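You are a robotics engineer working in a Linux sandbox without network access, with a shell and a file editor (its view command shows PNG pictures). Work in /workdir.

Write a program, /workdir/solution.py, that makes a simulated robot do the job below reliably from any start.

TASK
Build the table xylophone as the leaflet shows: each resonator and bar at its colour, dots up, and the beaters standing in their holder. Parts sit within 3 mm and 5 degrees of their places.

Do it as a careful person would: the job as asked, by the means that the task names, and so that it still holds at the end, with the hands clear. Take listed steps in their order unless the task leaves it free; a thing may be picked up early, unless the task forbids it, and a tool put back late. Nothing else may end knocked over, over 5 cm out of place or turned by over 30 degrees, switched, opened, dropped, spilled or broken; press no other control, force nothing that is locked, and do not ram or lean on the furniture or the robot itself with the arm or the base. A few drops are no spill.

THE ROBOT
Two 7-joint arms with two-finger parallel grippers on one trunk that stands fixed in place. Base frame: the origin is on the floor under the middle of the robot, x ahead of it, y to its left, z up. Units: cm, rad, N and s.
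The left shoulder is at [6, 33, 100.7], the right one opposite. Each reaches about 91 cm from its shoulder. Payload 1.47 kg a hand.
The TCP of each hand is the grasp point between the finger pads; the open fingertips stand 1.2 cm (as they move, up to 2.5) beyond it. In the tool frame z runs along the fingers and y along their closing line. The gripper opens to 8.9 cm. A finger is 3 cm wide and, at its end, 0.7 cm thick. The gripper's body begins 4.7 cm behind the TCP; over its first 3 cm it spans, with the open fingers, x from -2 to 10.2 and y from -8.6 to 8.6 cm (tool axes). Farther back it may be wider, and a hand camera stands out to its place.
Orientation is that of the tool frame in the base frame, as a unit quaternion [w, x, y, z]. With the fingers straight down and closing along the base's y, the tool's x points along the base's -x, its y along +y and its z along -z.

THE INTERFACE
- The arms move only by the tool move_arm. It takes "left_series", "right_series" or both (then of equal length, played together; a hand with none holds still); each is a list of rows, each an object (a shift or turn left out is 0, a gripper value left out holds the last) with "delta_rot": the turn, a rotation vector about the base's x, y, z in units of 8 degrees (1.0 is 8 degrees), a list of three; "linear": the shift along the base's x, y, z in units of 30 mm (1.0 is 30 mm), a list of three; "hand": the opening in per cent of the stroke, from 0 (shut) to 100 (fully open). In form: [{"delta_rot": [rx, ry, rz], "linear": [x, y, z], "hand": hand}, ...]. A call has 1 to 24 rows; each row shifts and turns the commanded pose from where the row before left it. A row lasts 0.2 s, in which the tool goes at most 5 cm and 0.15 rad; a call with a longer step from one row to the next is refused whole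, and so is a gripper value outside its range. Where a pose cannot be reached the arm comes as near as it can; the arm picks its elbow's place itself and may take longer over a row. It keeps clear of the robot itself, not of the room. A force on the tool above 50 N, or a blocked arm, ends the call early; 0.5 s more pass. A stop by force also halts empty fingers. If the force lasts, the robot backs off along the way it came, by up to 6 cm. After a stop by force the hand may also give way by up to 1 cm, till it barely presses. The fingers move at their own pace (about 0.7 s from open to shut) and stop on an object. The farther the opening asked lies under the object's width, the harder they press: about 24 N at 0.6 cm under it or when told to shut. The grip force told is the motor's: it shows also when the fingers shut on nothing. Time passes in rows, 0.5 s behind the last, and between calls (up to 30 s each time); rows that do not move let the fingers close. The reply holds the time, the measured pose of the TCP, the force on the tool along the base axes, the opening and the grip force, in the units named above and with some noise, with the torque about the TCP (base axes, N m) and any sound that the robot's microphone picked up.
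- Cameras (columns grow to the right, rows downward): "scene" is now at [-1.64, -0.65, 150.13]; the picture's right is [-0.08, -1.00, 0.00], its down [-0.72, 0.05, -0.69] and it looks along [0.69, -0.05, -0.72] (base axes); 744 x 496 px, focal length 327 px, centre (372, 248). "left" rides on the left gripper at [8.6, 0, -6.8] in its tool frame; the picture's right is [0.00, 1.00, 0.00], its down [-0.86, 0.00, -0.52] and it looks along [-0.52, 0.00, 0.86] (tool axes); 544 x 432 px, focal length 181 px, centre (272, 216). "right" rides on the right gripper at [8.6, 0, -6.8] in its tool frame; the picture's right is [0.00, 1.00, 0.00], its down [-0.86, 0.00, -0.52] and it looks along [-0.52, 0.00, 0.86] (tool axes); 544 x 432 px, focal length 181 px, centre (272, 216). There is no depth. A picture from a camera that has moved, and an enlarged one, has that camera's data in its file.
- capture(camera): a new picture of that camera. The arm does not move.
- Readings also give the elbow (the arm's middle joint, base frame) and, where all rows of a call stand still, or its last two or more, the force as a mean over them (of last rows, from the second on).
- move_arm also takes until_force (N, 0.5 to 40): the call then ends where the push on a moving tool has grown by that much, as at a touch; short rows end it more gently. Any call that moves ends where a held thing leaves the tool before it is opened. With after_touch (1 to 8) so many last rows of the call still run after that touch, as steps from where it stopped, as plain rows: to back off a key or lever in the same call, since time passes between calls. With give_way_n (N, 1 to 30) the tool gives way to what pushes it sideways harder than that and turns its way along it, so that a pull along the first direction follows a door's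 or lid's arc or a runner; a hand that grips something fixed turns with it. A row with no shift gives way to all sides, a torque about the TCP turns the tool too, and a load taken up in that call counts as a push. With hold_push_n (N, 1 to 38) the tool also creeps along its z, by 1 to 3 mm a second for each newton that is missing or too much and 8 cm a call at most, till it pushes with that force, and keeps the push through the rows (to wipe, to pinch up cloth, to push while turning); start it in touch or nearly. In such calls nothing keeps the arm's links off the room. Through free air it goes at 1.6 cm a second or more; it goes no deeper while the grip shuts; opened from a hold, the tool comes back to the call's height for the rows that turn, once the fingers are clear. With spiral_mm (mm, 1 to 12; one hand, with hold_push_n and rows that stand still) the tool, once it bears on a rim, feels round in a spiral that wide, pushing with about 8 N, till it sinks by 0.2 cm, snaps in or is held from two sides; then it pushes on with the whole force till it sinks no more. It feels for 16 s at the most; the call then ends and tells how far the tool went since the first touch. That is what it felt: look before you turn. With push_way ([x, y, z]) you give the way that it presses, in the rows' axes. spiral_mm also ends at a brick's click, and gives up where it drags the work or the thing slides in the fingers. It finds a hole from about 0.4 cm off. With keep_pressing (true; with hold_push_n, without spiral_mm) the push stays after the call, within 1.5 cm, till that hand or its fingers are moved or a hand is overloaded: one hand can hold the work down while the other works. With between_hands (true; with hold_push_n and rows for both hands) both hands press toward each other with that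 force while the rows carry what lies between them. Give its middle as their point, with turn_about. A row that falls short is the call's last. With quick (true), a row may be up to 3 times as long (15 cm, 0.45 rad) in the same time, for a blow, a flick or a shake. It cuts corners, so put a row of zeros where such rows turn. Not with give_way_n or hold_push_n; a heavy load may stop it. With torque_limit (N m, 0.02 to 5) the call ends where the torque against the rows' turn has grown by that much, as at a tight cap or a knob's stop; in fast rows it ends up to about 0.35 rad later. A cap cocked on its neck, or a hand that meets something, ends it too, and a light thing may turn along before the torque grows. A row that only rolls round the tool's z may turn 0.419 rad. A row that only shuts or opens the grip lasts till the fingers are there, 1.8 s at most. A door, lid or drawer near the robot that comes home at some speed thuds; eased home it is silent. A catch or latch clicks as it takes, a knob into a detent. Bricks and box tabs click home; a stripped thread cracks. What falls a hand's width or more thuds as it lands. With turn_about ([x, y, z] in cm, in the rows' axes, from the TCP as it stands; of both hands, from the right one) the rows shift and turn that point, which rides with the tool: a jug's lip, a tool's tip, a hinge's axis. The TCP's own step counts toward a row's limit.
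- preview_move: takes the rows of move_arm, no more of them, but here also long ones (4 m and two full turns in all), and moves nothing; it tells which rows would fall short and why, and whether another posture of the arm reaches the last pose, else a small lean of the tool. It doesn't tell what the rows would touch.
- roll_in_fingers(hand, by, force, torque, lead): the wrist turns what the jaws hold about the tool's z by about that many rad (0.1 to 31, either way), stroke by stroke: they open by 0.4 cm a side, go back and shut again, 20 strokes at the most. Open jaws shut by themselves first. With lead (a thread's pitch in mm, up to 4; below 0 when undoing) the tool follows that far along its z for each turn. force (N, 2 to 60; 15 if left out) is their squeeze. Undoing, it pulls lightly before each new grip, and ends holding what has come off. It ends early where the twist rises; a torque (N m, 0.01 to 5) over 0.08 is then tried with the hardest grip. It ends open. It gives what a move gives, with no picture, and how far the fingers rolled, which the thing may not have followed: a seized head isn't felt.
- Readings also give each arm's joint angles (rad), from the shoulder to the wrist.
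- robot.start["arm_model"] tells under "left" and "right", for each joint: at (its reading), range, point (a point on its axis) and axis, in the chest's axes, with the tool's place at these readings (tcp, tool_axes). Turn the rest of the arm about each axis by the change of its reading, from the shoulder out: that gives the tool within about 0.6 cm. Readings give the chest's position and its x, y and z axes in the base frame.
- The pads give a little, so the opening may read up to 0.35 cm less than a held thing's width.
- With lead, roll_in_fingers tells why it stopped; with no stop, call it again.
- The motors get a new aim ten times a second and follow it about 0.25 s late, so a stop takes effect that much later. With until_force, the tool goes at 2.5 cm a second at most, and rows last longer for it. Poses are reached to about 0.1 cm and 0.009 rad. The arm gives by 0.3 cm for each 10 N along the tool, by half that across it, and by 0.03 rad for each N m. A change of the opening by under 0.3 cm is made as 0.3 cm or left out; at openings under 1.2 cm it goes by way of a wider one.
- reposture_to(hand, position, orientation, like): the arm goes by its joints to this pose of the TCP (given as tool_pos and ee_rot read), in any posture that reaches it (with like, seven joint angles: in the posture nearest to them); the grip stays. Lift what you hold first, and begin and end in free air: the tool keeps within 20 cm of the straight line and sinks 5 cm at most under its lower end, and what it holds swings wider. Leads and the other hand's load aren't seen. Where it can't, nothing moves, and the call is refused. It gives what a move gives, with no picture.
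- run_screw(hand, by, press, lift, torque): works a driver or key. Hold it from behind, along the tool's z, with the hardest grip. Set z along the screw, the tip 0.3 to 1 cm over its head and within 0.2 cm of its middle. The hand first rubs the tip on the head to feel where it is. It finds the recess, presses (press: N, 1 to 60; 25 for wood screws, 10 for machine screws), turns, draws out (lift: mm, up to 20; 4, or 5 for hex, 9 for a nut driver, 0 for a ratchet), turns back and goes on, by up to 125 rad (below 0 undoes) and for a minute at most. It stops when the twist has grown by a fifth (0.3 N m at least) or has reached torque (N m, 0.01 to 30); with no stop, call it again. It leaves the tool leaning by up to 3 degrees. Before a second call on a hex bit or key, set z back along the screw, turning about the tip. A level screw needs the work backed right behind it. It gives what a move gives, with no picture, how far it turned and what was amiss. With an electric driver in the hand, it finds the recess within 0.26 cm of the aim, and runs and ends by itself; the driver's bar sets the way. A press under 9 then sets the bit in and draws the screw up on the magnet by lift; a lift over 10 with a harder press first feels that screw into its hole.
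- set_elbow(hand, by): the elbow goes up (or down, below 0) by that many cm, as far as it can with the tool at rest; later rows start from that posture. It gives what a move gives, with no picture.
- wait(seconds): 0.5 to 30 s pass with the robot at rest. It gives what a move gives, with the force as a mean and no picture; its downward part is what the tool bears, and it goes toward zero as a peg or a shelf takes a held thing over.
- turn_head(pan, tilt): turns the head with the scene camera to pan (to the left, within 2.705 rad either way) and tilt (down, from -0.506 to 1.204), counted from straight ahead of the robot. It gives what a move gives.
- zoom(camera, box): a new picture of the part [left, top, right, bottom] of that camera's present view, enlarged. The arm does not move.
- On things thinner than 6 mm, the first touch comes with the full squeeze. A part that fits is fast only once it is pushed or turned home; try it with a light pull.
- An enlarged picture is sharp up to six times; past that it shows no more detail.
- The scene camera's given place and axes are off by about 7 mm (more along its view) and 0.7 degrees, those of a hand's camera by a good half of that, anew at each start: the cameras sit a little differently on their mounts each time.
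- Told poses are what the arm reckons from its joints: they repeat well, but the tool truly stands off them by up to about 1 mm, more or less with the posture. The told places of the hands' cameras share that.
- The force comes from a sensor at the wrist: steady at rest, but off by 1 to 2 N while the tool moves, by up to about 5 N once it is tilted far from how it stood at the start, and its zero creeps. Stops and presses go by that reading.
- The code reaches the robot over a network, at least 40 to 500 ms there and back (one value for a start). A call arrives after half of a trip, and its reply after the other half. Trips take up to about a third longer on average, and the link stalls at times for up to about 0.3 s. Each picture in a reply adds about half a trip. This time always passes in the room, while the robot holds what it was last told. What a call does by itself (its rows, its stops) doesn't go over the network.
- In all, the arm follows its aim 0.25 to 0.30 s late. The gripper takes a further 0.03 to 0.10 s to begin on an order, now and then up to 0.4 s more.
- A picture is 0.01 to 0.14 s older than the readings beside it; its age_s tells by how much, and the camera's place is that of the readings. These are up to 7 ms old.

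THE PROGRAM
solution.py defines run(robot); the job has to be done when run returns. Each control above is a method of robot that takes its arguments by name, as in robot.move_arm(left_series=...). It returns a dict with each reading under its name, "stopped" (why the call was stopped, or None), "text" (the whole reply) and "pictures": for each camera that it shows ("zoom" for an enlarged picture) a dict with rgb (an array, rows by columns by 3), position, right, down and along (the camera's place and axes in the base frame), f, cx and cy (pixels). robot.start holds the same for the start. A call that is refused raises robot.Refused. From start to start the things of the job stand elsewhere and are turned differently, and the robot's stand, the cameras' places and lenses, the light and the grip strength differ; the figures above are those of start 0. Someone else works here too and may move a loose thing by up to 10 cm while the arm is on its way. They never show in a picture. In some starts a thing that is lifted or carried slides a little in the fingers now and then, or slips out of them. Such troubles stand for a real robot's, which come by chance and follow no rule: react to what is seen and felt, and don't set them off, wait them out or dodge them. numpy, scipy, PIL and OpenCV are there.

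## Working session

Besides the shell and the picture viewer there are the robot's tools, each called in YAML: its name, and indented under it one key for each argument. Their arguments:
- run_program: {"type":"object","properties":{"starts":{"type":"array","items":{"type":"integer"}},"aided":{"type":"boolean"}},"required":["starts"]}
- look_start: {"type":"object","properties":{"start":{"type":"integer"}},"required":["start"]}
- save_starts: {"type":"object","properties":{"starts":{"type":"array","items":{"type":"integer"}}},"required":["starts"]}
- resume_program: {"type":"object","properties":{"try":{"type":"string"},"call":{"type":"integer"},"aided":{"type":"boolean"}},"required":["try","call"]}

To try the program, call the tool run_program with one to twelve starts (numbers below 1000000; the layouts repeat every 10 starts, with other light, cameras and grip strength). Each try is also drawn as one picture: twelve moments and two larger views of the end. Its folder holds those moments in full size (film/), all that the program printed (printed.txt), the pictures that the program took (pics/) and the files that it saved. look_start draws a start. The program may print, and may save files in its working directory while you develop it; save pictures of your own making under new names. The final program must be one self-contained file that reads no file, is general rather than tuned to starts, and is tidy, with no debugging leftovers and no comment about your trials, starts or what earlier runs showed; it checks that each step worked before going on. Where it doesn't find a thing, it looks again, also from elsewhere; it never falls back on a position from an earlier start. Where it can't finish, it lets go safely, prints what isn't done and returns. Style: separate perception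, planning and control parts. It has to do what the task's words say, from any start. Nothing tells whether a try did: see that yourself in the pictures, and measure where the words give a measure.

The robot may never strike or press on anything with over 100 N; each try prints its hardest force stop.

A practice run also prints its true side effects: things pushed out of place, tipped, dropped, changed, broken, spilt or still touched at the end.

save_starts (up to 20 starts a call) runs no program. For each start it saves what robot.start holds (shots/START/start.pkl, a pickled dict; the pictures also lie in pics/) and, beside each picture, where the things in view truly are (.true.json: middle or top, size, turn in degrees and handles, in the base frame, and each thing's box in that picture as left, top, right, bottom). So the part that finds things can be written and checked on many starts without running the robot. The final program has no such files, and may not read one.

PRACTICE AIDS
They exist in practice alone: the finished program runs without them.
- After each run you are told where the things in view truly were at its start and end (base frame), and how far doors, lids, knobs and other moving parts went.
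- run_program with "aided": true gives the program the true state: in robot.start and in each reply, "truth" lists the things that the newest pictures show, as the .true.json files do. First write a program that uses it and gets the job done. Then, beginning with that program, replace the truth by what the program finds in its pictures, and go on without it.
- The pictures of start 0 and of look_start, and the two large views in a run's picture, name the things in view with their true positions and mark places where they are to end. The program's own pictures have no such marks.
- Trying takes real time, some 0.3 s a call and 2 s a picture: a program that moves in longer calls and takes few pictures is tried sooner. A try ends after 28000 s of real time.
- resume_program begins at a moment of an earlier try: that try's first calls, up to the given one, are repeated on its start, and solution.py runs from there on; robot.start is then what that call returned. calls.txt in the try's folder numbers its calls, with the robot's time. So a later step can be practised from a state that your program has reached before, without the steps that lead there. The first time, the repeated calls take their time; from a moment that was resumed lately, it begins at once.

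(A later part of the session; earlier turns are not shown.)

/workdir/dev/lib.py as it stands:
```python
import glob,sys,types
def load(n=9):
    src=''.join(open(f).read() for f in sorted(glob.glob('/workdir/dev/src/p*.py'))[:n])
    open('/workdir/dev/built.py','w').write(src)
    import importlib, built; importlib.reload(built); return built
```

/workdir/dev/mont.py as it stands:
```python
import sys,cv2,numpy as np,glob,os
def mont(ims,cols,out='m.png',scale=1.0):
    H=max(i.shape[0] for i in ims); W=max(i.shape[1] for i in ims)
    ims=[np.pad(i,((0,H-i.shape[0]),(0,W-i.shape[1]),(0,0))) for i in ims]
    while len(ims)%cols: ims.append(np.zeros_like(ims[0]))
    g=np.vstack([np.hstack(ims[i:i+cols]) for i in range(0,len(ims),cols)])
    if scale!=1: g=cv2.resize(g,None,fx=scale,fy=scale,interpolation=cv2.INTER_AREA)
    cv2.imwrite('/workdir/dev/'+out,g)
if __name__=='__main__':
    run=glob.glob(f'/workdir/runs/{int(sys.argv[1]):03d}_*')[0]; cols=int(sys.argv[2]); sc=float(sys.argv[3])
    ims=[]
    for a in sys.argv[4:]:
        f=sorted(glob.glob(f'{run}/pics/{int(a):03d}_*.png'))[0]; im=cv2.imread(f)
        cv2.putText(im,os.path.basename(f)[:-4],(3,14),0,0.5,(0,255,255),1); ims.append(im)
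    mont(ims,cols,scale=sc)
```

```bash
cd /workdir/dev; cat wrap.py mk.py rp.py sm.py t21.py t9.py ed.py
```

```text
# ---------------- development wrapper ----------------
import builtins, pickle, time, traceback, os, sys
np.set_printoptions(precision=2, suppress=True, linewidth=200)
_LOG = open("out.txt", "w"); _S = dict(calls=0, b=None, looks=[], t0=time.process_time())
def log(*a): builtins.print(*a, file=_LOG, flush=True)
def print(*a): builtins.print(*a); log("##", _S['calls'], *a)
def desc(T): return f"{T[:3,3]} az{heading(T[:3,2]):.1f} p{np.degrees(np.arccos(-T[2,2])):.1f} r{np.degrees(np.arcsin(T[2,1])):.1f}"
def snapshot():
    b = _S['b']; w = b.world
    nm = lambda h: None if h is None else 'frame' if h is w.frame else h.hand
    return dict(h=w.table_height, things=[(t.local, nm(t.holder)) for t in [w.frame] + w.parts], seated={w.parts.index(p): s for p, s in w.seated.items()},
                mounts=dict(b.cameras.mounts), tints=dict(b.cameras.tints), area=b.area, parked={h: a.parked for h, a in b.arms.items()},
                read={k: v for k, v in b.link.readings.items() if k not in ('pictures', 'text', 'truth')}, call=_S['calls'])
_call = Link.call
def call(self, control, **k):
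    _S['calls'] += 1
    try: r = _call(self, control, **k)
    except Setback as e: _S['calls'] -= 1; log('   REFUSED', e); raise
    if control not in ('capture', 'zoom', 'turn_head'):
        h = k.get('hand') or ('left' if 'left_series' in k else 'right'); a = _S['b'].arms[h]
        log(f"{_S['calls']:4d} t{r['time_s']:.0f} {control[:4]} {h[0]} n{len(k.get(h+'_series',[]))} {desc(a.pose)} w{a.width} F{r[h+'_contact_force']}", 'G' if 'until_force' in k else '', (r['stopped'] or '')[:150], ' '.join(l for l in r['text'].split('\n') if 'sound' in l.lower())[:150])
    return r
Link.call = call
_view = Cameras._view
def view_(self, camera, picture):
    v = _view(self, camera, picture); s = snapshot(); s['cam'] = camera; s['pic'] = {k: x for k, x in picture.items() if k != 'rgb'}; _S['looks'].append(s)
    log(f"{_S['calls']:4d} look {camera}"); return v
Cameras._view = view_
_track = track
def track(world, thing, views, pose, doubt, reach, axes=np.eye(3)):
    f = _track(world, thing, views, pose, doubt, reach, axes); fn = sys._getframe(1).f_code.co_name
    if fn in ('follow_held','follow_frame') and reach >= 0.6 or fn not in ('follow_frame', 'follow_held', 'seated_pose', 'follow_loose'): return f
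    if fn in ('follow_frame', 'follow_held', 'seated_pose') or fn == 'follow_loose' and (thing is _S.get('part') or f.support < 0.6):
        log(f"       {fn} {thing.name} {step_between(pose, thing.like(f.pose, pose) if thing is not world.frame else f.pose)} s{f.support:.2f} n{f.count}")
    return f
_fh = follow_held
def follow_held(world, part, view, gripped):
    p = _fh(world, part, view, gripped)
    if p is None or gap_between(p, gripped)[0] > 0.2 or gap_between(p, gripped)[1] > 2: log("       SLID", None if p is None else step_between(np.eye(4), inv(gripped) @ p))
    return p
_co = Builder.carry_out
def co(self, plan):
    _S['part'] = plan.part
    log(f"== {_S['calls']} cpu{time.process_time()-_S['t0']:.0f} {plan.part.name} {plan.hand} c{plan.cost:.1f}/{plan.grasp.cost:.1f} {'STAGE' if plan.spot is not None else ''} pick {desc(plan.carry[0])} o{plan.opening} place {desc(plan.carry[-1])}")
    _S.setdefault('states', {})[_S['calls']] = snapshot()
    return _co(self, plan)
Builder.carry_out = co
_init = Builder.__init__
def init(self, robot):
    if RESUME: robot.start.setdefault('arm_model', RESUME['model']); [robot.start.setdefault(k, v) for k, v in RESUME['read'].items()]
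    _init(self, robot); _S['b'] = self
    if RESUME:
        s = RESUME; w = self.world; _S['calls'] = s['call']
        def bearings():
            w.table_height = s['h']
            for t, (l, h) in zip([w.frame] + w.parts, s['things']): t.local = l; t.holder = None if h is None else w.frame if h == 'frame' else self.arms[h]
            w.seated.update({w.parts[i]: x for i, x in s['seated'].items()}); self.cameras.mounts = s['mounts']; self.cameras.tints = s['tints']; self.area = s['area']
            for h, a in self.arms.items(): a.parked = s['parked'][h]
        self.get_ready = bearings
Builder.__init__ = init
_run = run
def run(robot):
    try: _run(robot)
    except Exception: print(traceback.format_exc())
    log('cpu', round(time.process_time() - _S['t0']), 'calls', _S['calls'])
    pickle.dump(dict(looks=_S['looks'], states=_S.get('states'), end=snapshot(), model=robot.start['arm_model']), open('log.pkl', 'wb'))
"""mk.py [final | RUN CALL]"""
import glob,sys,pickle,base64
src=''.join(open(f).read() for f in sorted(glob.glob('/workdir/dev/src/p*.py')))
if sys.argv[1:]!=['final']:
    res='RESUME=None\n'
    if sys.argv[1:]:
        L=pickle.load(open(glob.glob(f'/workdir/runs/{sys.argv[1]}*')[0]+'/log.pkl','rb')); s=L['states'][int(sys.argv[2])]; s['model']=L['model']
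        res=f"import base64,pickle\nRESUME=pickle.loads(base64.b64decode({base64.b64encode(pickle.dumps(s))!r}))\n"
    src+='\n'+res+open('/workdir/dev/wrap.py').read()
open('/workdir/solution.py','w').write(src); compile(src,'s','exec')
import lib; B=lib.load(); from built import *
import pickle,glob,sys,time,viz
from mont import mont
np.set_printoptions(precision=2,suppress=True,linewidth=200)
class FA:
    def __init__(s,read,hand):
        s.hand=hand; s.pose=shift(*read[hand+'_tool_pos']); s.pose[:3,:3]=Rotation.from_quat(np.roll(read[hand+'_ee_rot'],-1)).as_matrix(); s.width=read[hand+'_width']
_c={}
def runlog(run):
    d=glob.glob(f'/workdir/runs/{run}*')[0]
    if d not in _c: _c[d]=pickle.load(open(d+'/log.pkl','rb'))
    return d,_c[d]
def mkworld(s):
    w=World(); arms={h:FA(s['read'],h) for h in HANDS}; w.table_height=s['h']
    for t,(l,h) in zip([w.frame]+w.parts,s['things']): t.local=l; t.holder=None if h is None else w.frame if h=='frame' else arms[h]
    w.seated.update({w.parts[i]:x for i,x in s['seated'].items()}); return w,arms
def picfile(d,L,call):
    f=sorted(glob.glob(f'{d}/pics/*.png'),key=lambda p:int(p.split('/')[-1].split('_')[0]))
    i=[l['call'] for l in L['looks']].index(call); p=f[i-len(L['looks'])]
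    import json; j=json.load(open(p[:-3]+'json')); assert np.allclose(j['position'],L['looks'][i]['pic']['position'],atol=.02),(len(f),len(L['looks']))
    return p
def moment(run,call):
    d,L=runlog(run); s=next(l for l in L['looks'] if l['call']==call); w,arms=mkworld(s)
    pic=dict(s['pic'],rgb=cv2.imread(picfile(d,L,call))[:,:,::-1])
    C=Cameras(None,arms,w); C.mounts=s['mounts']; C.tints=dict(s['tints']); v=C._view(s['cam'],pic); v.rgb=pic['rgb']; v.cam=s['cam']
    return w,arms,v
def named(w,n): return next(t for t in [w.frame]+w.parts if t.name.startswith(n))
def overlay(v,things=(),fits=(),S=2,crop=None):
    im=cv2.resize(v.rgb[:,:,::-1],None,fx=S,fy=S,interpolation=cv2.INTER_CUBIC)
    for t,p in things:
        viz.dots(im,v.project(moved(p,t.outline(moved(inv(p),v.eye))['point']))[0],(255,255,0),0.7,S)
    viz.draw(B,v,fits,S,im)
    return im if crop is None else im[int(crop[1]*S):int(crop[3]*S),int(crop[0]*S):int(crop[2]*S)]
if __name__=='__main__':
    # rp.py RUN COLS SCALE crop|- calls...
    crop=None if sys.argv[4]=='-' else list(map(int,sys.argv[4].split(','))); ims=[]
    for c in sys.argv[5:]:
        w,a,v=moment(sys.argv[1],int(c)); im=overlay(v,[(t,t.pose) for t in w.parts if t.local is not None and t.holder in a.values()],S=float(sys.argv[3]),crop=crop).copy()
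        cv2.putText(im,c,(3,14),0,0.5,(0,255,255),1); ims.append(im)
    mont(ims,int(sys.argv[2]))
# compact summary of runs: per transfer, number of touches and slides
import sys,glob,re
for r in sys.argv[1:]:
  for d in sorted(glob.glob(f'/workdir/runs/{r}*')):
    print('---',d.split('/')[-1]); cur=None; out=[]
    for l in open(d+'/out.txt'):
        if l.startswith('=='):
            p=l.split(); name=l[l.index(p[2])+len(p[2]):].split(' c')[0].strip().replace(' resonator','R').replace(' bar','B').replace('pin rail ','rail').replace('beater ','bt').replace(' left','<').replace(' right','>')
            cur=[f"{p[1]}:{name}{'S' if 'STAGE' in l else ''}",0,[]]; out.append(cur)
        elif cur is None: continue
        elif 'force on the tool' in l and not cur[0].split(':')[1].startswith('bt') or 'force on the tool' in l and float(l.split('[')[1].split(']')[0].split()[2])>84: cur[1]+=1
        elif 'SLID' in l: cur[2].append('slid'+re.sub(' +',' ',l.split('SLID')[1].strip()))
        elif 'left the tool' in l and not l.startswith('##'): cur[2].append('SLIP@'+l.split()[0]+' z'+l.split('[')[1].split(']')[0].split()[2])
        elif 'REFUSED' in l: cur[2].append('REF')
        elif l.startswith('##') and 'left the tool' not in l and 'Not in' not in l: cur[2].append(l[3:70].strip().replace('Trying again: ',''))
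    print(' | '.join(f"{c[0]}{' x%d'%c[1] if c[1] else ''}{' '+' '.join(c[2][:4]) if c[2] else ''}" for c in out if c[1] or c[2] or 'S' in c[0][-1]))
from rp import *
import re
def hole(w,v,side):
    p=levelled(w.frame.pose); c=w.frame.HOLDER_HOLE*(side,1,1)
    at=moved(w.frame.pose,c); ray=unit(at-v.eye); z=w.table_height+Frame.HEIGHT+c[2]
    g=shift(*(at+ray*(z-at[2])/ray[2]))
    f=fit_outline([v],lambda eye:ring_edges(eye,np.zeros(3),0.5,'dark',40),g,(.5,.5,1e-3,1e-3,1e-3,1e-3),lambda p,v:[],0.4)
    return f
for r in sys.argv[1:]:
    d,L=runlog(r); lines=open(d+'/out.txt').read().split('\n'); looks={l['call']:l for l in L['looks']}; g=None; rows=[]
    for i,l in enumerate(lines):
        if l.startswith('=='): g=None; bt='beater' in l and 'STAGE' not in l; n=0; 
        m=re.match(r' *(\d+) t\d+ move . n24 .* G ',l)
        if not m or not bt: continue
        c=int(m.group(1)); before=max(k for k in looks if k<c); after=min(k for k in looks if k>c); n+=1
        w,a,v=moment(r,before); p=next(b for b in w.beaters if b.holder in a.values()); arm=p.holder
        if g is None: g=p.local
        if n>3 and 'stopped' in l: continue
        hp=follow_held(w,p,v,arm.pose@g); loc=inv(arm.pose)@hp
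        w.frame.put(follow_frame(w,v)); f=hole(w,v,w.side_for(p))
        a2=FA(looks[after]['read'],arm.hand); tip=moved(a2.pose@loc,p.mating_points())[0]
        az=unit(f.pose[:3,3]-v.eye); e=tip-f.pose[:3,3]; fw=unit(az*(1,1,0))
        print(r,c,'IN  ' if e[2]<-1 else 'miss',np.array([e@fw,e@np.cross(Z,fw),e[2]]),'slope %.2f'%(norm(az[:2])/-az[2]),'n',f.count,'slide',step_between(np.eye(4),inv(g)@loc)[[0,2,4]])
import lib; B=lib.load(4); from built import *
import pickle,time,sys
np.set_printoptions(precision=2,suppress=True,linewidth=170)
cal=pickle.load(open('cal.pkl','rb')); lay=pickle.load(open('lay.pkl','rb'))
S=pickle.load(open('/workdir/shots/0/start.pkl','rb'))
chains={h:Chain(S['arm_model'][h],np.array(S['chest position'])) for h in HANDS}
def world(s):
    w=World(); w.frame.put(levelled(cal[s]['frame'])); w.table_height=w.frame.pose[2,3]-9.44
    for th,p in zip(w.resonators+w.bars+w.rails+w.beaters,lay[s]):
        if isinstance(th,Bar) and p[0,0]<0: p=p@turn(Z,180)
        th.put(p)
    return w
def desc(T): return f"az{heading(T[:3,2]):.0f} p{np.degrees(np.arccos(-T[2,2])):.0f} r{np.degrees(np.arcsin(T[2,1])):.0f}"
def show(p,t): 
    print(f"  {p.part.name:16s}{p.hand[0]} {'STAGE '+str(p.spot[:2,3].round(0)) if p.spot is not None else ''} c{p.cost:.1f}/{p.grasp.cost:.1f} pick {desc(p.carry[0])} o{p.opening} place {desc(p.carry[-1])} lift{p.carry[1][2,3]-p.carry[0][2,3]:.0f} {time.time()-t:.1f}s")
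def seat(w,p): side=w.side_for(p); p.put(w.seat(p),w.frame); w.seated[p]=side
def sim(w,verbose=True,skip=0):
    area=cv2.convexHull(np.concatenate([moved(p.pose,skin(p.solids[0],9))[:,:2] for p in w.parts]).astype(np.float32)); st=[]
    for k,step in enumerate((w.resonators[:4],w.resonators[4:],sorted(w.rails,key=lambda r:r.pose[0,3]),w.bars[:4],w.bars[4:],sorted(w.beaters,key=lambda r:r.pose[1,3]))):
        todo=list(step)
        if k<skip: [seat(w,p) for p in todo]; continue
        while todo:
            t=time.time(); Ps=[Planner(w,chains,p) for p in todo]; plan=None
            for limit in (3.0,10):
                plan=plan or next(filter(None,(P.transfer(P.part.pose,limit=limit) for P in Ps)),None) or next(filter(None,(P.by_way_of_table(area,limit) for P in Ps)),None)
            if not plan: print('  FAIL',[p.name for p in todo],round(time.time()-t)); 
            elif verbose or plan.spot is not None or plan.cost>2: show(plan,t)
            for p in ([plan.part] if plan else list(todo)):
                if plan and plan.spot is not None: p.put(plan.spot)
                else: seat(w,p); todo.remove(p)
if __name__=='__main__':
    for s in map(int,sys.argv[3:]): print(s); sim(world(s),int(sys.argv[1]),int(sys.argv[2]))
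def sub(f,a,b):
    import glob
    f=glob.glob(f'/workdir/dev/src/{f}*')[0]
    s=open(f).read(); assert s.count(a)==1,(f,a,s.count(a)); open(f,'w').write(s.replace(a,b))
```

```bash
cd /workdir/dev; python3 sm.py 018; ls /workdir/runs/018_start24; grep -n "red bar" /workdir/runs/018_start24/out.txt | head -30
```

```text
--- 018_start21
27:redR< slid[-0.02 0.02 -0.2 0. -0.01 0. ] | 68:yellowR> REF | 308:orangeB>S x1 | 433:bt1<S | 453:bt1> x1 slid[-0. 0.14 -0.15 -0.17 -0.21 -0. ] | 487:bt2>S | 506:bt2> x5 slid[ 0.03 0.11 -0.2 -0.09 -0.89 -0. ] 576 The xylophone is built.
--- 018_start23
27:redR< SLIP@38 z94.95 | 66:orangeR< SLIP@76 z84.93 | 173:blueR< REF | 218:pinkR> slid[ 0.01 0.01 0.22 -0.01 -0.01 -0. ] | 263:rail2> slid[ 0.28 0.12 -0.55 -0.08 -3.96 -0.05] | 374:tealB> SLIP@385 z92.63 | 477:bt2> x12 slid[-0. -0.05 -0.21 0.1 -0.32 0. ] slid[ 0.03 -0. -0.23 0.26 -1.35 0. ] slid[ 0.01 -0.05 -0.26 0.05 -0.81 0. ] 598 the beater 2 doesn't go in. | 605:bt2> x12 slid[-0. -0.05 -0.21 0.2 -0.45 0. ] slid[ 0. -0.04 -0.24 0.09 -0.53 0. ] slid[ 0. 0.03 -0.2 0. -0.45 -0. ] 723 the beater 2 doesn't go in. | 730:bt2> x12 slid[-0.07 -0.02 -0.36 0.05 0.98 -0. ] slid[ 0.03 -0.01 -0.26 0.09 -1.18 0. ] slid[ 0. 0.06 -0.2 0.03 -0.26 0. ] 848 the beater 2 doesn't go in. | 855:bt2> x12 slid[ 0. -0.01 -0.24 -0.01 -0.45 -0. ] slid[ 0.01 0.03 -0.22 0.06 -0.44 0. ] slid[-0. -0.01 -0.23 -0.09 -0.23 -0. ] slid[-0.04 -0.07 0.25 -0.07 0.99 0. ] | 992:bt2> x12 slid[-0.05 -0.03 -0.31 0.07 0.91 -0. ] slid[-0.01 0. -0.33 0.12 -0.22 0. ] 1113 the beater 2 doesn't go in. | 1120:bt2> x12 slid[-0.08 -0.03 -0.4 0.17 1.14 -0. ] slid[ 0. 0.07 -0.33 0. -0.8 -0. ] 1237 the beater 2 doesn't go in. | 1244:bt2> x12 slid[-0.03 -0.14 -0.15 0.3 0.17 -0. ] slid[-0.08 -0.02 -0.31 0.17 0.68 -0. ] slid[ 0.01 0.02 -0.25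 -0.01 -0.87 -0. ] 1363 the beater 2 doesn't go in. | 1370:bt2> x1 | 1404:bt1<S | 1423:bt1> x12 slid[ 0.01 -0.17 -0.14 0.19 -0.58 0. ] slid[ 0.01 -0.06 -0.23 -0.04 -0.69 -0. ] slid[ 0.01 0.13 -0.16 -0.11 -0.46 -0. ] 1542 the beater 1 doesn't go in. | 1549:bt1> slid[ 0.04 -0.14 -0.28 0.22 -1.41 0. ] 1574 The xylophone is built.
--- 018_start24
27:redR< SLIP@37 z94.86 | 44:orangeR< slid[-0.01 0.02 -0.27 0. -0.02 0. ] | 106:redR>S x1 | 124:redR< slid[ 0.03 0.01 -0.31 0.01 -0.01 0. ] | 166:blueR< slid[ 0.02 0.01 -0.27 -0.01 -0.27 -0. ] | 341:orangeB>S x1 | 439:pinkB> slid[ 0.01 0.03 -0.33 0. 0.51 -0. ] | 458:bt2> x12 slid[ 0. 0. -0.21 0.16 -0.42 0. ] slid[-0.01 -0.02 -0.21 0.11 -0.1 0. ] slid[ 0.01 -0.07 -0.19 0.09 -0.68 0. ] 578 the beater 2 doesn't go in. | 585:bt2> x2 slid[ 0.01 -0.02 -0.22 0.15 -0.7 0. ] | 616:bt1< x12 slid[-0.08 -0.02 -0.32 0.09 1.07 -0. ] 737 the beater 1 doesn't go in. | 744:bt1<S | 762:bt1> x2 805 The xylophone is built.
--- 018_start25
27:redR< SLIP@38 z94.79 | 112:bt2>S 138 Stopped: no way was found for the red resonator.
--- 018_start26
27:redR< x2 slid[-0.03 0.01 -0.27 0. -0.01 0. ] | 58:orangeR< SLIP@69 z95.28 | 76:orangeR< slid[-0.02 0.04 -0.31 0.01 0.01 0. ] | 116:greenR< slid[-0.13 0.03 -0.17 0.01 0. 0. ] | 221:rail1< slid[-0.12 0.03 -0.16 0.05 -0.63 -0.35] | 282:orangeB> SLIP@293 z79.24 | 402:purpleB< SLIP@414 z92.63 | 421:purpleB< slid[-0.01 0.01 0. -0. -2.29 -0.04] | 445:pinkB> SLIP@457 z88.27 | 488:bt2> x12 slid[-0.07 -0.04 -0.38 0.14 0.89 -0. ] slid[ 0.02 -0.03 -0.21 0.14 -1.17 0. ] 608 the beater 2 doesn't go in. | 615:bt2> x1 | 647:bt1<S | 667:bt1> slid[ 0.01 -0.08 -0.19 0.15 -0.75 0. ] 695 The xylophone is built.
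--- 018_start27
46:orangeR< 50 things aren't where they were. | 166:purpleR> slid[ 0.23 0.04 0.13 0. -0.01 -0. ] | 269:orangeB> slid[ 0.11 0.01 -0.56 0.02 3.93 0.21] | 417:bt2> x2 slid[ 0. 0. 0.3 0.1 0.24 -0. ] 465 Stopped: no way was found for the beater 1.
calls.txt
film
film.png
log.pkl
out.txt
pics
printed.txt
solution.py
389:== 281 cpu34 red bar left c0.3/0.0  pick [73.98 25.87 77.16] az-1.5 p55.9 r0.0 o4.5 place [82.7 16.8 88.5] az-1.4 p56.1 r0.2
395:       follow_loose red bar [-0.04 -0.04 -0.   -0.    0.01 -0.04] s0.99 n185
398:       follow_loose red bar [-0.03  0.02 -0.05 -0.    0.02 -0.08] s0.99 n177
405:       follow_held red bar [ 0.04 -0.   -0.11 -0.01  0.1   0.06] s0.99 n108
409:       follow_held red bar [ 0.04 -0.   -0.05 -0.01  0.13 -0.03] s0.95 n106
415:       follow_held red bar [ 0.06 -0.01 -0.08 -0.    0.47  0.05] s0.95 n97
420:       seated_pose red bar [ 0.08 -0.06  0.05  0.   -0.04 -0.08] s0.85 n98
```

```bash
cd /workdir/dev; sed -n 389,425p /workdir/runs/018_start24/out.txt; grep -n "^==" /workdir/runs/018_start24/out.txt | tail -18
```

```text
== 281 cpu34 red bar left c0.3/0.0  pick [73.98 25.87 77.16] az-1.5 p55.9 r0.0 o4.5 place [82.7 16.8 88.5] az-1.4 p56.1 r0.2
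 282 t470 move r n11 [ 60.     2.07 105.96] az1.9 p57.6 r0.2 w6.16 F[1.8, 0.9, -1.0]   
 283 t473 repo r n0 [ 38.   -56.05 108.01] az0.1 p45.3 r0.0 w6.16 F[1.4, 0.7, -0.7]   
 284 t476 repo l n0 [ 60.04  25.83 106.07] az-1.4 p55.6 r-0.1 w6.16 F[0.2, -0.5, 0.3]   
 285 t479 move l n10 [74.   25.93 86.14] az-1.3 p56.2 r-0.1 w4.48 F[0.0, -0.7, 0.0]   
 286 look left
       follow_loose red bar [-0.04 -0.04 -0.   -0.    0.01 -0.04] s0.99 n185
 287 t481 move l n6 [73.91 25.83 79.63] az-1.3 p56.2 r-0.1 w4.48 F[0.2, -0.5, 0.2]   
 288 look left
       follow_loose red bar [-0.03  0.02 -0.05 -0.    0.02 -0.08] s0.99 n177
 289 t482 move l n2 [73.91 25.84 79.65] az-1.4 p56.2 r-0.1 w4.48 F[0.2, -0.7, 0.1]   
 290 t484 move l n8 [73.85 25.84 77.08] az-1.3 p56.2 r-0.1 w4.48 F[0.1, -0.6, 0.2] G  
 291 t485 move l n1 [73.86 25.93 77.1 ] az-1.7 p56.2 r0.2 w3.2 F[0.2, -0.5, 0.1]   
 292 t486 move l n3 [73.92 25.95 79.15] az-1.6 p56.2 r0.1 w3.2 F[0.2, -0.5, -0.9]   
 293 t489 move l n12 [82.67 16.85 91.99] az-1.6 p56.2 r0.1 w3.2 F[0.1, -0.7, -0.7]   
 294 look left
       follow_held red bar [ 0.04 -0.   -0.11 -0.01  0.1   0.06] s0.99 n108
       follow_frame frame [-0.01 -0.09 -0.18 -0.22  0.02 -0.06] s0.67 n610
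 295 t491 move l n2 [82.52 16.82 91.03] az-1.9 p56.6 r0.6 w3.2 F[0.3, -0.6, -0.6]   
 296 look left
       follow_held red bar [ 0.04 -0.   -0.05 -0.01  0.13 -0.03] s0.95 n106
       follow_frame frame [ 0.   -0.   -0.15 -0.17  0.06 -0.02] s0.65 n588
 297 t492 move l n2 [82.53 16.81 91.05] az-1.9 p56.6 r0.7 w3.2 F[0.1, -0.7, -0.7]   
 298 t493 move l n2 [82.64 16.7  91.01] az-1.9 p56.6 r0.6 w3.2 F[0.3, -0.6, -0.9]   
 299 t496 move l n14 [82.67 16.7  88.58] az-2.0 p56.6 r0.6 w3.2 F[0.9, -0.9, 2.8] G  
 300 look left
       follow_held red bar [ 0.06 -0.01 -0.08 -0.    0.47  0.05] s0.95 n97
 301 t497 move l n1 [82.68 16.77 88.4 ] az-2.0 p56.6 r0.6 w4.52 F[0.1, -0.6, 0.0]   
 302 t499 move l n5 [82.63 16.74 93.42] az-2.0 p56.6 r0.6 w4.52 F[0.2, -0.7, -0.3]   
 303 look left
       follow_frame frame [ 0.01 -0.   -0.19 -0.25  0.02 -0.01] s0.67 n695
       seated_pose red bar [ 0.08 -0.06  0.05  0.   -0.04 -0.08] s0.85 n98
== 303 cpu35 yellow bar left c0.3/0.0  pick [78.07 39.01 77.14] az0.6 p56.0 r0.0 o4.5 place [82.55  8.31 88.38] az-1.6 p56.0 r0.2
 304 t503 move l n13 [ 59.96  16.85 106.05] az-2.2 p56.9 r0.8 w4.52 F[0.3, -0.6, -0.1]   
 305 t505 repo l n0 [ 60.01  39.05 106.12] az0.6 p56.1 r0.1 w4.52 F[0.2, -0.5, 0.1]   
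 306 t508 move l n11 [78.07 38.99 86.12] az0.7 p56.1 r-0.0 w4.52 F[0.1, -0.3, 0.1]   
 307 look left
257:== 187 cpu31 purple resonator right c0.4/0.0  pick [ 57.99 -42.28  79.92] az2.7 p50.0 r-0.0 o5.0 place [82.59 -8.97 86.74] az28.8 p49.8 r0.1
290:== 210 cpu32 pink resonator right c0.3/0.0  pick [58.86 22.95 79.58] az42.2 p50.0 r-0.0 o5.0 place [ 82.62 -13.27  86.54] az38.9 p49.9 r0.1
321:== 231 cpu32 pin rail 1 left c1.2/0.0  pick [ 53.42 -10.57  78.7 ] az1.1 p58.0 r-0.1 o6.2 place [87.5   1.92 88.23] az-4.1 p57.9 r0.1
357:== 257 cpu33 pin rail 2 right c0.4/0.0  pick [59.26  0.8  78.69] az3.6 p57.9 r-0.0 o6.2 place [78.02  2.08 88.12] az1.7 p58.0 r0.2
389:== 281 cpu34 red bar left c0.3/0.0  pick [73.98 25.87 77.16] az-1.5 p55.9 r0.0 o4.5 place [82.7 16.8 88.5] az-1.4 p56.1 r0.2
421:== 303 cpu35 yellow bar left c0.3/0.0  pick [78.07 39.01 77.14] az0.6 p56.0 r0.0 o4.5 place [82.55  8.31 88.38] az-1.6 p56.0 r0.2
448:== 322 cpu36 green bar right c0.8/0.1  pick [ 70.56 -26.39  77.18] az-3.0 p55.9 r0.0 o4.5 place [80.93  4.21 88.46] az-1.5 p56.0 r0.1
475:== 341 cpu38 orange bar right c0.5/0.0 STAGE pick [ 72.08 -39.12  77.11] az3.0 p55.9 r-0.1 o4.5 place [ 61.34 -23.69  77.31] az-15.0 p56.0 r0.0
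495:== 357 cpu38 orange bar left c0.7/0.0  pick [ 61.34 -23.69  77.21] az-15.0 p56.0 r0.0 o4.5 place [82.6  12.62 88.63] az-1.2 p56.0 r-0.0
527:== 379 cpu39 teal bar right c0.8/0.0  pick [ 69.74 -47.76  77.14] az15.8 p56.0 r-0.1 o4.5 place [82.36 -0.11 88.4 ] az-1.5 p56.2 r0.1
555:== 399 cpu40 blue bar left c0.7/0.1  pick [70.54 31.51 77.15] az-1.9 p55.9 r0.0 o4.5 place [80.76 -4.18 88.68] az-1.0 p55.8 r-0.3
586:== 420 cpu43 purple bar left c1.5/0.2  pick [68.92 45.98 76.87] az15.5 p61.8 r0.1 o4.5 place [81.84 -8.36 88.5 ] az-1.4 p62.0 r0.0
613:== 439 cpu44 pink bar right c0.6/0.0  pick [ 75.6  -32.9   77.09] az0.2 p55.9 r0.0 o4.5 place [ 81.97 -12.38  88.63] az-2.0 p56.1 r0.6
641:== 458 cpu45 beater 2 right c2.0/0.4  pick [ 67.23 -13.19  77.12] az96.4 p41.8 r-0.0 o3.2 place [ 84.24 -19.23  87.55] az5.7 p46.2 r-0.6
836:== 585 cpu51 beater 2 right c2.1/0.4  pick [ 67.23 -13.19  77.12] az96.6 p41.8 r-0.2 o3.2 place [ 85.05 -18.77  86.93] az-8.6 p46.1 r0.0
883:== 616 cpu53 beater 1 left c2.6/0.6  pick [67.08 16.31 77.1 ] az-74.1 p29.9 r-0.0 o3.2 place [ 77.5  -17.85  91.91] az-31.6 p57.7 r-0.6
1077:== 744 cpu62 beater 1 left c1.5/0.4 STAGE pick [68.26 12.27 77.24] az-75.0 p41.9 r0.8 o3.2 place [ 60.97 -23.44  77.44] az-20.0 p42.0 r0.0
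1099:== 762 cpu62 beater 1 right c1.1/0.0  pick [ 60.97 -23.43  77.14] az-20.5 p42.0 r0.5 o3.2 place [ 78.05 -19.78  86.99] az21.0 p46.0 r-0.1
```

View /workdir/runs/018_start24/film.png

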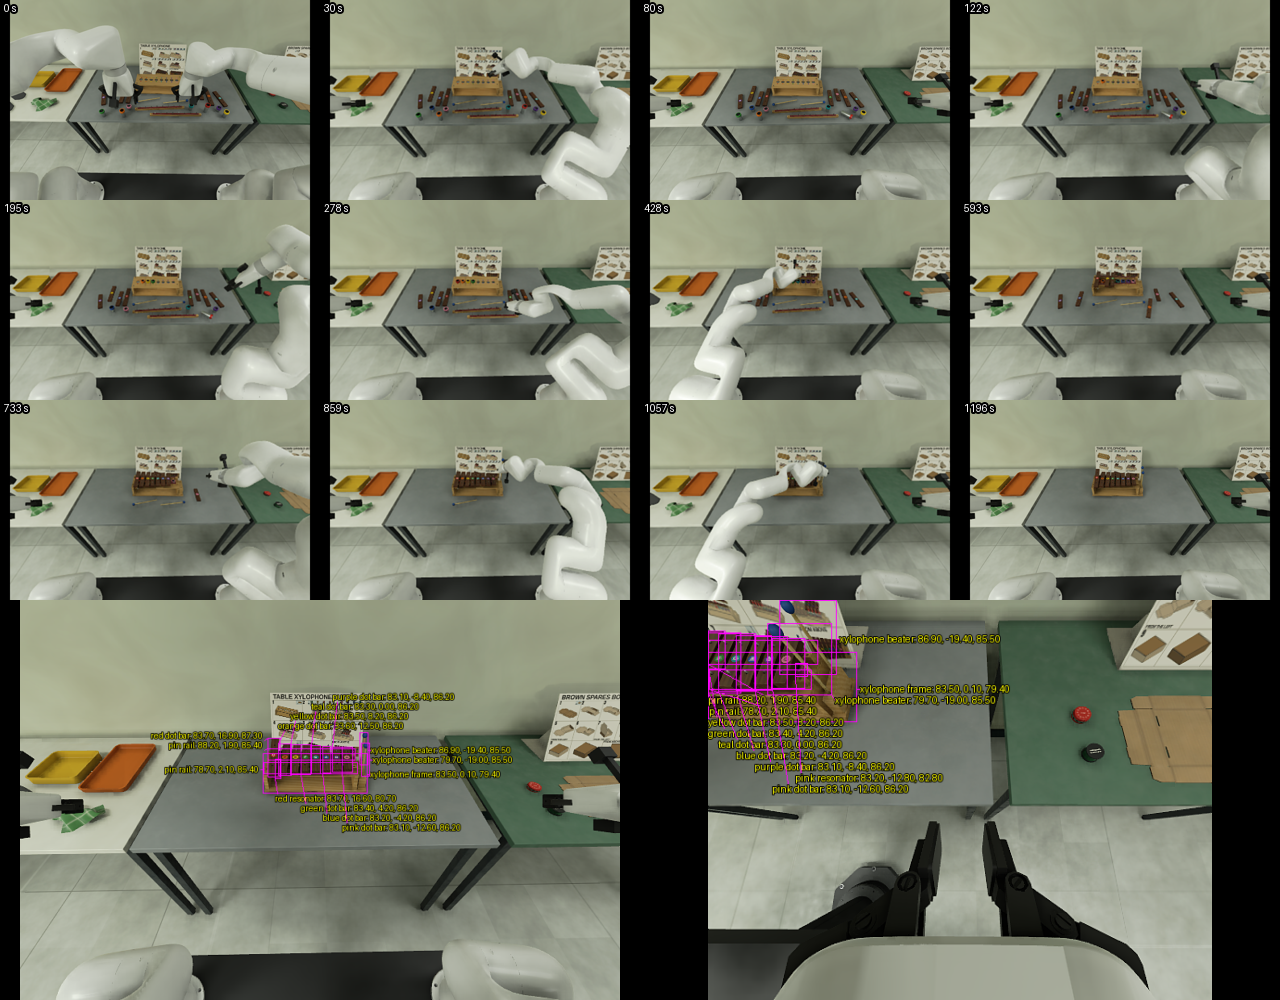

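```bash
cd /workdir/dev; sed -n 495,527p /workdir/runs/018_start24/out.txt; sed -n 555,562p /workdir/runs/018_start24/out.txt; grep -n "look left" /workdir/runs/018_start24/out.txt | awk -F: '$1>420' | head -30 | tr '\n' ' '
```

```text
== 357 cpu38 orange bar left c0.7/0.0  pick [ 61.34 -23.69  77.21] az-15.0 p56.0 r0.0 o4.5 place [82.6  12.62 88.63] az-1.2 p56.0 r-0.0
 358 t589 move r n12 [ 59.92 -23.85 106.11] az-14.8 p55.0 r-0.5 w4.52 F[1.6, 1.2, -0.6]   
 359 t593 repo r n0 [ 37.98 -56.   107.91] az0.3 p44.9 r-0.2 w4.52 F[1.5, 1.1, -0.2]   
 360 t596 repo l n0 [ 60.   -23.78 106.08] az-15.1 p55.9 r0.1 w4.52 F[0.6, -0.6, 0.0]   
 361 t599 move l n9 [ 61.31 -23.58  86.3 ] az-15.1 p56.0 r0.1 w4.52 F[0.2, -0.6, 0.2]   
 362 look left
       follow_loose orange bar [-0.02 -0.03 -0.04  0.01  0.04  0.16] s0.91 n174
 363 t601 move l n6 [ 61.33 -23.65  79.66] az-15.1 p56.0 r0.1 w4.52 F[0.3, -0.7, 0.1]   
 364 look left
       follow_loose orange bar [-0.02  0.03 -0.08  0.01  0.04 -0.14] s0.81 n149
 365 t602 move l n2 [ 61.32 -23.64  79.67] az-15.1 p56.0 r0.1 w4.52 F[0.3, -0.6, 0.0]   
 366 t604 move l n8 [ 61.29 -23.61  76.99] az-15.1 p56.0 r0.1 w4.52 F[0.2, -0.6, 0.1] G  
 367 t605 move l n1 [ 61.3  -23.62  77.01] az-15.2 p56.1 r0.2 w3.2 F[0.5, -1.1, 0.8]   
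 368 t606 move l n3 [ 61.34 -23.6   78.98] az-15.1 p56.0 r0.1 w3.2 F[0.2, -0.6, -0.4]   
 369 t611 move l n21 [82.56 12.61 92.09] az-1.0 p56.1 r-0.2 w3.2 F[0.2, -0.4, -0.8]   
 370 look left
       follow_held orange bar [ 0.03 -0.01 -0.15 -0.    0.64 -0.03] s0.90 n100
       follow_frame frame [-0.   -0.07 -0.15 -0.01  0.04 -0.12] s0.76 n715
 371 t613 move l n2 [82.41 12.62 91.09] az-1.6 p56.7 r0.3 w3.2 F[0.1, -0.4, -0.8]   
 372 look left
       follow_held orange bar [ 0.05  0.01 -0.08  0.01  0.67 -0.01] s0.90 n113
       follow_frame frame [ 0.01  0.01 -0.1   0.05  0.   -0.01] s0.77 n711
 373 t614 move l n2 [82.43 12.59 91.09] az-1.6 p56.7 r0.3 w3.2 F[0.2, -0.4, -0.8]   
 374 t615 move l n2 [82.59 12.58 91.1 ] az-1.6 p56.7 r0.3 w3.2 F[0.2, -0.6, -0.8]   
 375 t619 move l n14 [82.57 12.57 88.62] az-1.5 p56.7 r0.2 w3.2 F[0.7, -0.6, 2.8] G  
 376 look left
       follow_held orange bar [ 0.03 -0.01 -0.13  0.03  0.94  0.04] s0.95 n118
 377 t620 move l n1 [82.55 12.55 88.51] az-1.5 p56.7 r0.2 w3.6 F[0.3, -0.6, 0.4]   
 378 t621 move l n5 [82.55 12.61 93.47] az-1.5 p56.7 r0.2 w3.6 F[0.4, -0.6, 0.0]   
 379 look left
       follow_frame frame [ 0.01 -0.09 -0.2  -0.06 -0.15 -0.06] s0.66 n682
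       seated_pose orange bar [ 0.03  0.07  0.08  0.   -0.02  0.07] s0.74 n128
== 379 cpu39 teal bar right c0.8/0.0  pick [ 69.74 -47.76  77.14] az15.8 p56.0 r-0.1 o4.5 place [82.36 -0.11 88.4 ] az-1.5 p56.2 r0.1
== 399 cpu40 blue bar left c0.7/0.1  pick [70.54 31.51 77.15] az-1.9 p55.9 r0.0 o4.5 place [80.76 -4.18 88.68] az-1.0 p55.8 r-0.3
 400 t660 move r n12 [ 59.92  -0.1  106.06] az-0.9 p56.1 r-0.8 w3.6 F[1.5, 0.7, 0.1]   
 401 t664 repo r n0 [ 37.96 -56.04 108.09] az0.2 p45.0 r0.1 w3.6 F[1.7, 1.1, 0.3]   
 402 t667 repo l n0 [ 60.03  31.5  106.14] az-1.9 p56.0 r0.1 w3.6 F[0.4, -0.5, 0.0]   
 403 t670 move l n10 [70.57 31.51 86.08] az-2.1 p56.0 r0.1 w4.52 F[0.1, -0.4, 0.3]   
 404 look left
       follow_loose blue bar [-0.02 -0.01 -0.07 -0.   -0.01  0.12] s0.94 n182
 405 t672 move l n6 [70.53 31.54 79.49] az-2.1 p56.0 r0.1 w4.52 F[0.1, -0.5, 0.2]   
425: 307 look left 428: 309 look left 435: 315 look left 441: 319 look left 445: 322 look left 500: 362 look left 503: 364 look left 510: 370 look left 514: 372 look left 520: 376 look left 524: 379 look left 560: 404 look left 563: 406 look left 570: 412 look left 574: 414 look left 579: 417 look left 583: 420 look left 590: 424 look left 593: 426 look left 600: 432 look left 606: 436 look left 610: 439 look left 888: 621 look left 891: 623 look left 901: 632 look left 905: 634 look left 912: 639 look left 915: 641 look left 920: 643 look left 926: 647 look left 
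```

```bash
cd /workdir/dev; python3 rp.py 018_start24 3 0.9 - 303 322 370 379 420 439
```

```text
(no output)
```

View /workdir/dev/m.png

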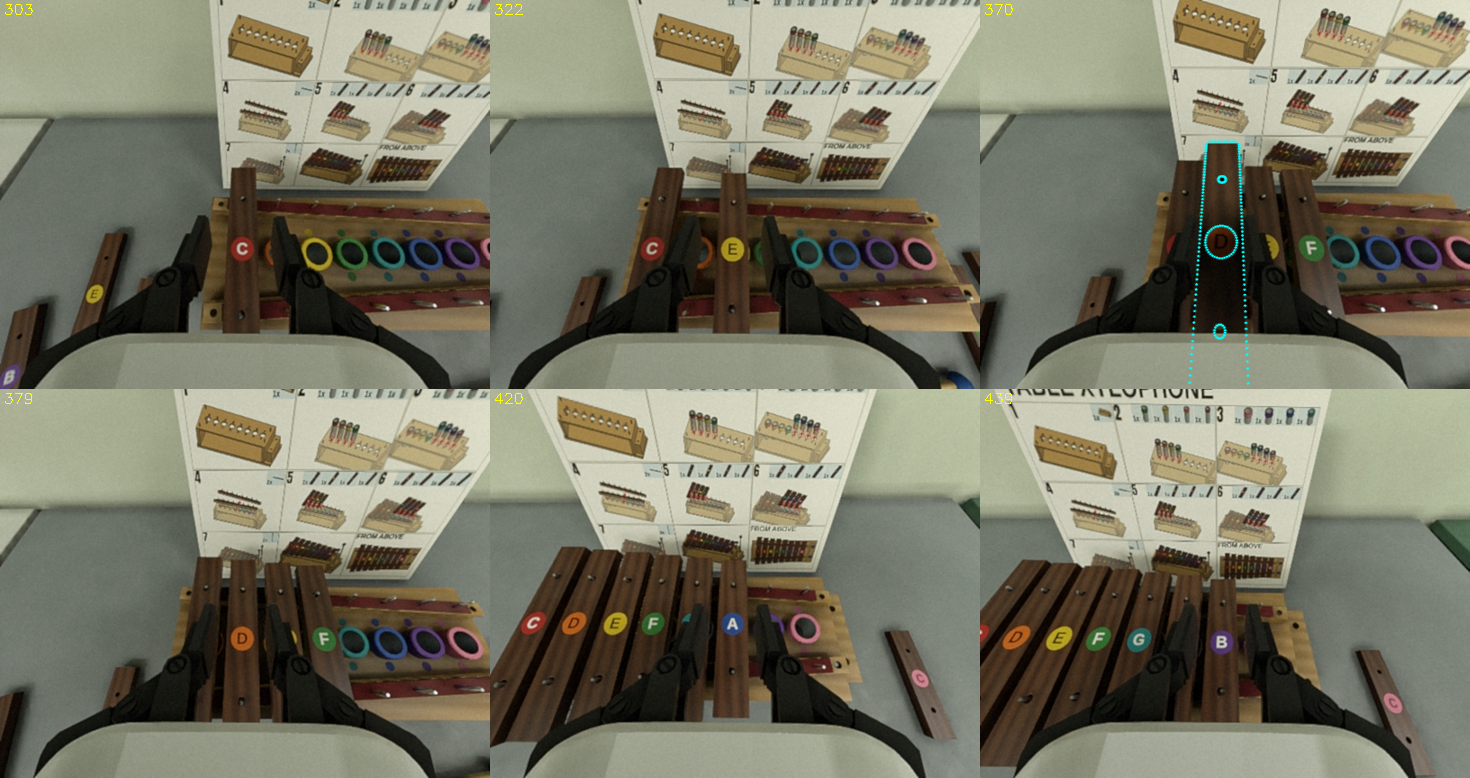

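```bash
cd /workdir/dev; grep -n "look scene" /workdir/runs/018_start24/out.txt | tail -12 | tr '\n' ' '; sed -n 883,912p /workdir/runs/018_start24/out.txt; sed -n 1062,1100p /workdir/runs/018_start24/out.txt
```

```text
48:  41 look scene 49:  42 look scene 50:  43 look scene 51:  44 look scene 831: 582 look scene 832: 583 look scene 833: 584 look scene 834: 585 look scene 1072: 741 look scene 1073: 742 look scene 1074: 743 look scene 1075: 744 look scene == 616 cpu53 beater 1 left c2.6/0.6  pick [67.08 16.31 77.1 ] az-74.1 p29.9 r-0.0 o3.2 place [ 77.5  -17.85  91.91] az-31.6 p57.7 r-0.6
 617 t952 move r n13 [ 59.99 -19.24 106.2 ] az-8.6 p45.9 r-0.1 w2.36 F[1.0, 1.1, -0.1]   
 618 t955 repo r n0 [ 37.94 -55.95 108.06] az0.4 p45.1 r-0.2 w2.36 F[1.0, 0.4, -0.2]   
 619 t958 repo l n0 [ 60.01  16.27 106.11] az-74.4 p29.9 r0.2 w3.6 F[0.3, -0.3, -0.3]   
 620 t961 move l n10 [67.03 16.32 86.01] az-73.6 p30.0 r-0.3 w3.2 F[0.2, -0.1, 0.1]   
 621 look left
       follow_loose beater 1 [-0.08 -0.1  -0.04  0.04  0.    0.15] s0.90 n123
 622 t962 move l n6 [66.94 16.23 79.51] az-73.6 p30.0 r-0.3 w3.2 F[0.3, -0.3, 0.2]   
 623 look left
       follow_loose beater 1 [-0.   -0.03 -0.04  0.03  0.01 -0.  ] s0.87 n105
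 624 t964 move l n2 [66.94 16.23 79.53] az-73.6 p30.0 r-0.3 w3.2 F[0.3, -0.2, 0.2]   
 625 t967 move l n12 [66.99 16.21 77.37] az-73.5 p29.7 r-0.3 w3.2 F[0.3, -0.3, -0.1] G  
 626 t969 move l n11 [66.98 16.18 76.91] az-73.8 p29.5 r-0.2 w3.2 F[0.4, -0.3, 0.8] G stopped in row 8 (left hand): the force on the tool changed by as much as was asked; the commanded pose now lies on the row's line, as far along as th 
 627 t970 move l n2 [66.99 16.17 77.08] az-73.5 p29.7 r-0.3 w3.2 F[0.3, -0.1, 0.0]   
 628 t971 move l n1 [66.99 16.17 77.07] az-73.5 p29.7 r-0.3 w0.76 F[0.2, 0.0, 0.0]   
 629 t972 move l n3 [67.   16.2  79.08] az-73.5 p29.5 r-0.4 w0.76 F[0.3, -0.2, -0.3]   
 630 t978 move l n24 [ 74.79  -8.47 101.62] az-24.5 p44.8 r-23.6 w0.76 F[0.3, -0.3, -0.1]   
 631 t980 move l n9 [ 77.66 -17.71  98.06] az-31.4 p57.4 r-0.6 w0.76 F[0.2, -0.3, -0.2]   
 632 look left
       follow_held beater 1 [ 0.1   0.05  0.03 -0.69 -0.94  0.02] s0.93 n79
       follow_frame frame [ 0.13  0.15  0.1  -0.4   0.23 -0.54] s0.70 n370
 633 t982 move l n3 [ 77.27 -19.64  99.14] az-31.3 p56.7 r-0.4 w0.76 F[0.3, -0.2, 0.0]   
 634 look left
       follow_held beater 1 [ 0.05  0.06 -0.01 -0.08 -0.1   0.  ] s0.92 n92
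       follow_frame frame [-0.14 -0.05  0.26 -0.14  0.5   0.02] s0.71 n315
 635 t983 move l n3 [ 77.29 -17.71  97.28] az-31.0 p57.2 r-0.0 w0.76 F[0.0, -0.4, 0.0]   
 636 t984 move l n2 [ 77.25 -17.95  97.2 ] az-31.2 p57.0 r-0.1 w0.76 F[0.1, -0.3, 0.0]   
 637 t985 move l n2 [ 77.3  -17.84  97.24] az-31.2 p57.2 r-0.1 w0.76 F[0.1, -0.3, -0.2]   
 638 t988 move l n24 [ 77.31 -17.81  96.48] az-31.2 p57.5 r-0.2 w0.76 F[0.4, -0.5, 1.0] G stopped in row 8 (left hand): the force on the tool changed by as much as was asked; the commanded pose now lies on the row's line, as far along as th 
 639 look left
 732 t1081 move l n9 [66.9  16.31 79.05] az-74.6 p30.1 r0.2 w0.76 F[0.3, -0.2, 0.0]   
 733 look left
       follow_held beater 1 [ 0.12 -0.07  0.04 -1.32 -0.37  0.01] s1.00 n72
 734 t1082 move l n2 [66.88 16.52 77.87] az-75.0 p31.0 r0.4 w0.76 F[0.3, -0.4, -0.2]   
 735 t1084 move l n13 [66.9  16.53 77.31] az-75.1 p30.9 r0.4 w0.76 F[0.1, 0.0, 0.1] G stopped in row 7 (left hand): the force on the tool changed by as much as was asked; the commanded pose now lies on the row's line, as far along as th 
 736 t1086 move l n1 [66.91 16.53 77.31] az-75.1 p30.9 r0.4 w3.16 F[0.1, -0.2, 0.0]   
 737 t1087 move l n4 [66.91 16.49 81.34] az-75.1 p30.9 r0.4 w3.16 F[0.3, -0.2, 0.0]   
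## 737 Trying again: the beater 1 doesn't go in.
 738 t1090 move l n12 [ 59.99  16.46 106.15] az-75.1 p30.9 r0.4 w3.16 F[0.2, -0.1, -0.1]   
 739 t1093 repo l n0 [ 37.97  56.02 108.  ] az0.0 p45.0 r0.0 w3.16 F[0.0, 0.0, 0.2]   
 741 look scene
 742 look scene
 743 look scene
 744 look scene
       follow_frame frame [ 0.76 -0.07 -0.35 -0.07 -0.18  0.64] s0.62 n1050
== 744 cpu62 beater 1 left c1.5/0.4 STAGE pick [68.26 12.27 77.24] az-75.0 p41.9 r0.8 o3.2 place [ 60.97 -23.44  77.44] az-20.0 p42.0 r0.0
 745 t1101 repo l n0 [ 59.97  12.32 106.18] az-74.9 p42.0 r0.8 w3.16 F[0.2, -0.3, 0.0]   
 746 t1104 move l n10 [68.44 12.25 86.1 ] az-75.0 p41.8 r0.7 w3.16 F[0.1, -0.1, 0.1]   
 747 look left
       follow_loose beater 1 [-0.13  0.16 -0.04  0.03  0.01 -0.1 ] s0.89 n125
 748 t1106 move l n6 [68.24 12.34 79.53] az-75.0 p41.8 r0.7 w3.16 F[0.2, -0.5, 0.2]   
 749 look left
       follow_loose beater 1 [-0.03  0.01 -0.01  0.02  0.01 -0.02] s0.80 n87
 750 t1107 move l n2 [68.24 12.35 79.55] az-74.9 p41.9 r0.7 w3.16 F[0.2, -0.3, 0.1]   
 751 t1108 move l n2 [68.08 12.49 79.57] az-75.0 p41.8 r0.7 w3.16 F[0.1, -0.2, 0.2]   
 752 t1110 move l n11 [68.09 12.47 77.58] az-74.9 p41.9 r0.7 w3.16 F[0.2, -0.3, 0.1] G  
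 753 t1113 move l n11 [68.07 12.5  76.87] az-75.0 p41.8 r0.7 w3.16 F[0.0, -0.2, 0.9] G stopped in row 11 (left hand): the force on the tool changed by as much as was asked; the commanded pose now lies on the row's line, as far along as t 
 754 t1114 move l n2 [68.09 12.52 76.98] az-74.9 p41.9 r0.7 w3.16 F[0.1, -0.2, 0.2]   
 755 t1116 move l n1 [68.1  12.51 76.98] az-74.9 p41.9 r0.7 w0.76 F[0.3, -0.1, 0.2]   
 756 t1117 move l n3 [68.06 12.44 78.98] az-75.0 p41.8 r0.7 w0.76 F[0.3, -0.1, -0.3]   
 757 t1120 move l n16 [ 61.06 -23.52  78.59] az-20.1 p42.0 r0.3 w0.76 F[0.2, -0.2, 0.0]   
 758 look left
       follow_held beater 1 [ 0.16 -0.1   0.01 -0.3  -0.86  0.4 ] s0.96 n76
 759 t1122 move l n2 [ 60.83 -23.38  77.79] az-20.6 p41.6 r0.3 w0.76 F[0.2, -0.2, 0.0]   
 760 t1124 move l n13 [ 60.87 -23.42  77.13] az-20.8 p41.6 r0.4 w0.76 F[0.7, -0.2, 1.0] G stopped in row 8 (left hand): the force on the tool changed by as much as was asked; the commanded pose now lies on the row's line, as far along as th 
 761 t1125 move l n1 [ 60.87 -23.41  77.11] az-20.7 p41.5 r0.3 w3.16 F[0.4, -0.1, 0.1]   
 762 t1126 move l n4 [ 60.8  -23.37  81.1 ] az-20.6 p41.5 r0.4 w3.16 F[0.1, -0.2, -0.1]   
== 762 cpu62 beater 1 right c1.1/0.0  pick [ 60.97 -23.43  77.14] az-20.5 p42.0 r0.5 o3.2 place [ 78.05 -19.78  86.99] az21.0 p46.0 r-0.1
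 763 t1129 move l n12 [ 59.88 -23.35 106.04] az-20.1 p41.2 r0.2 w3.16 F[0.3, 0.0, 0.1]   
```

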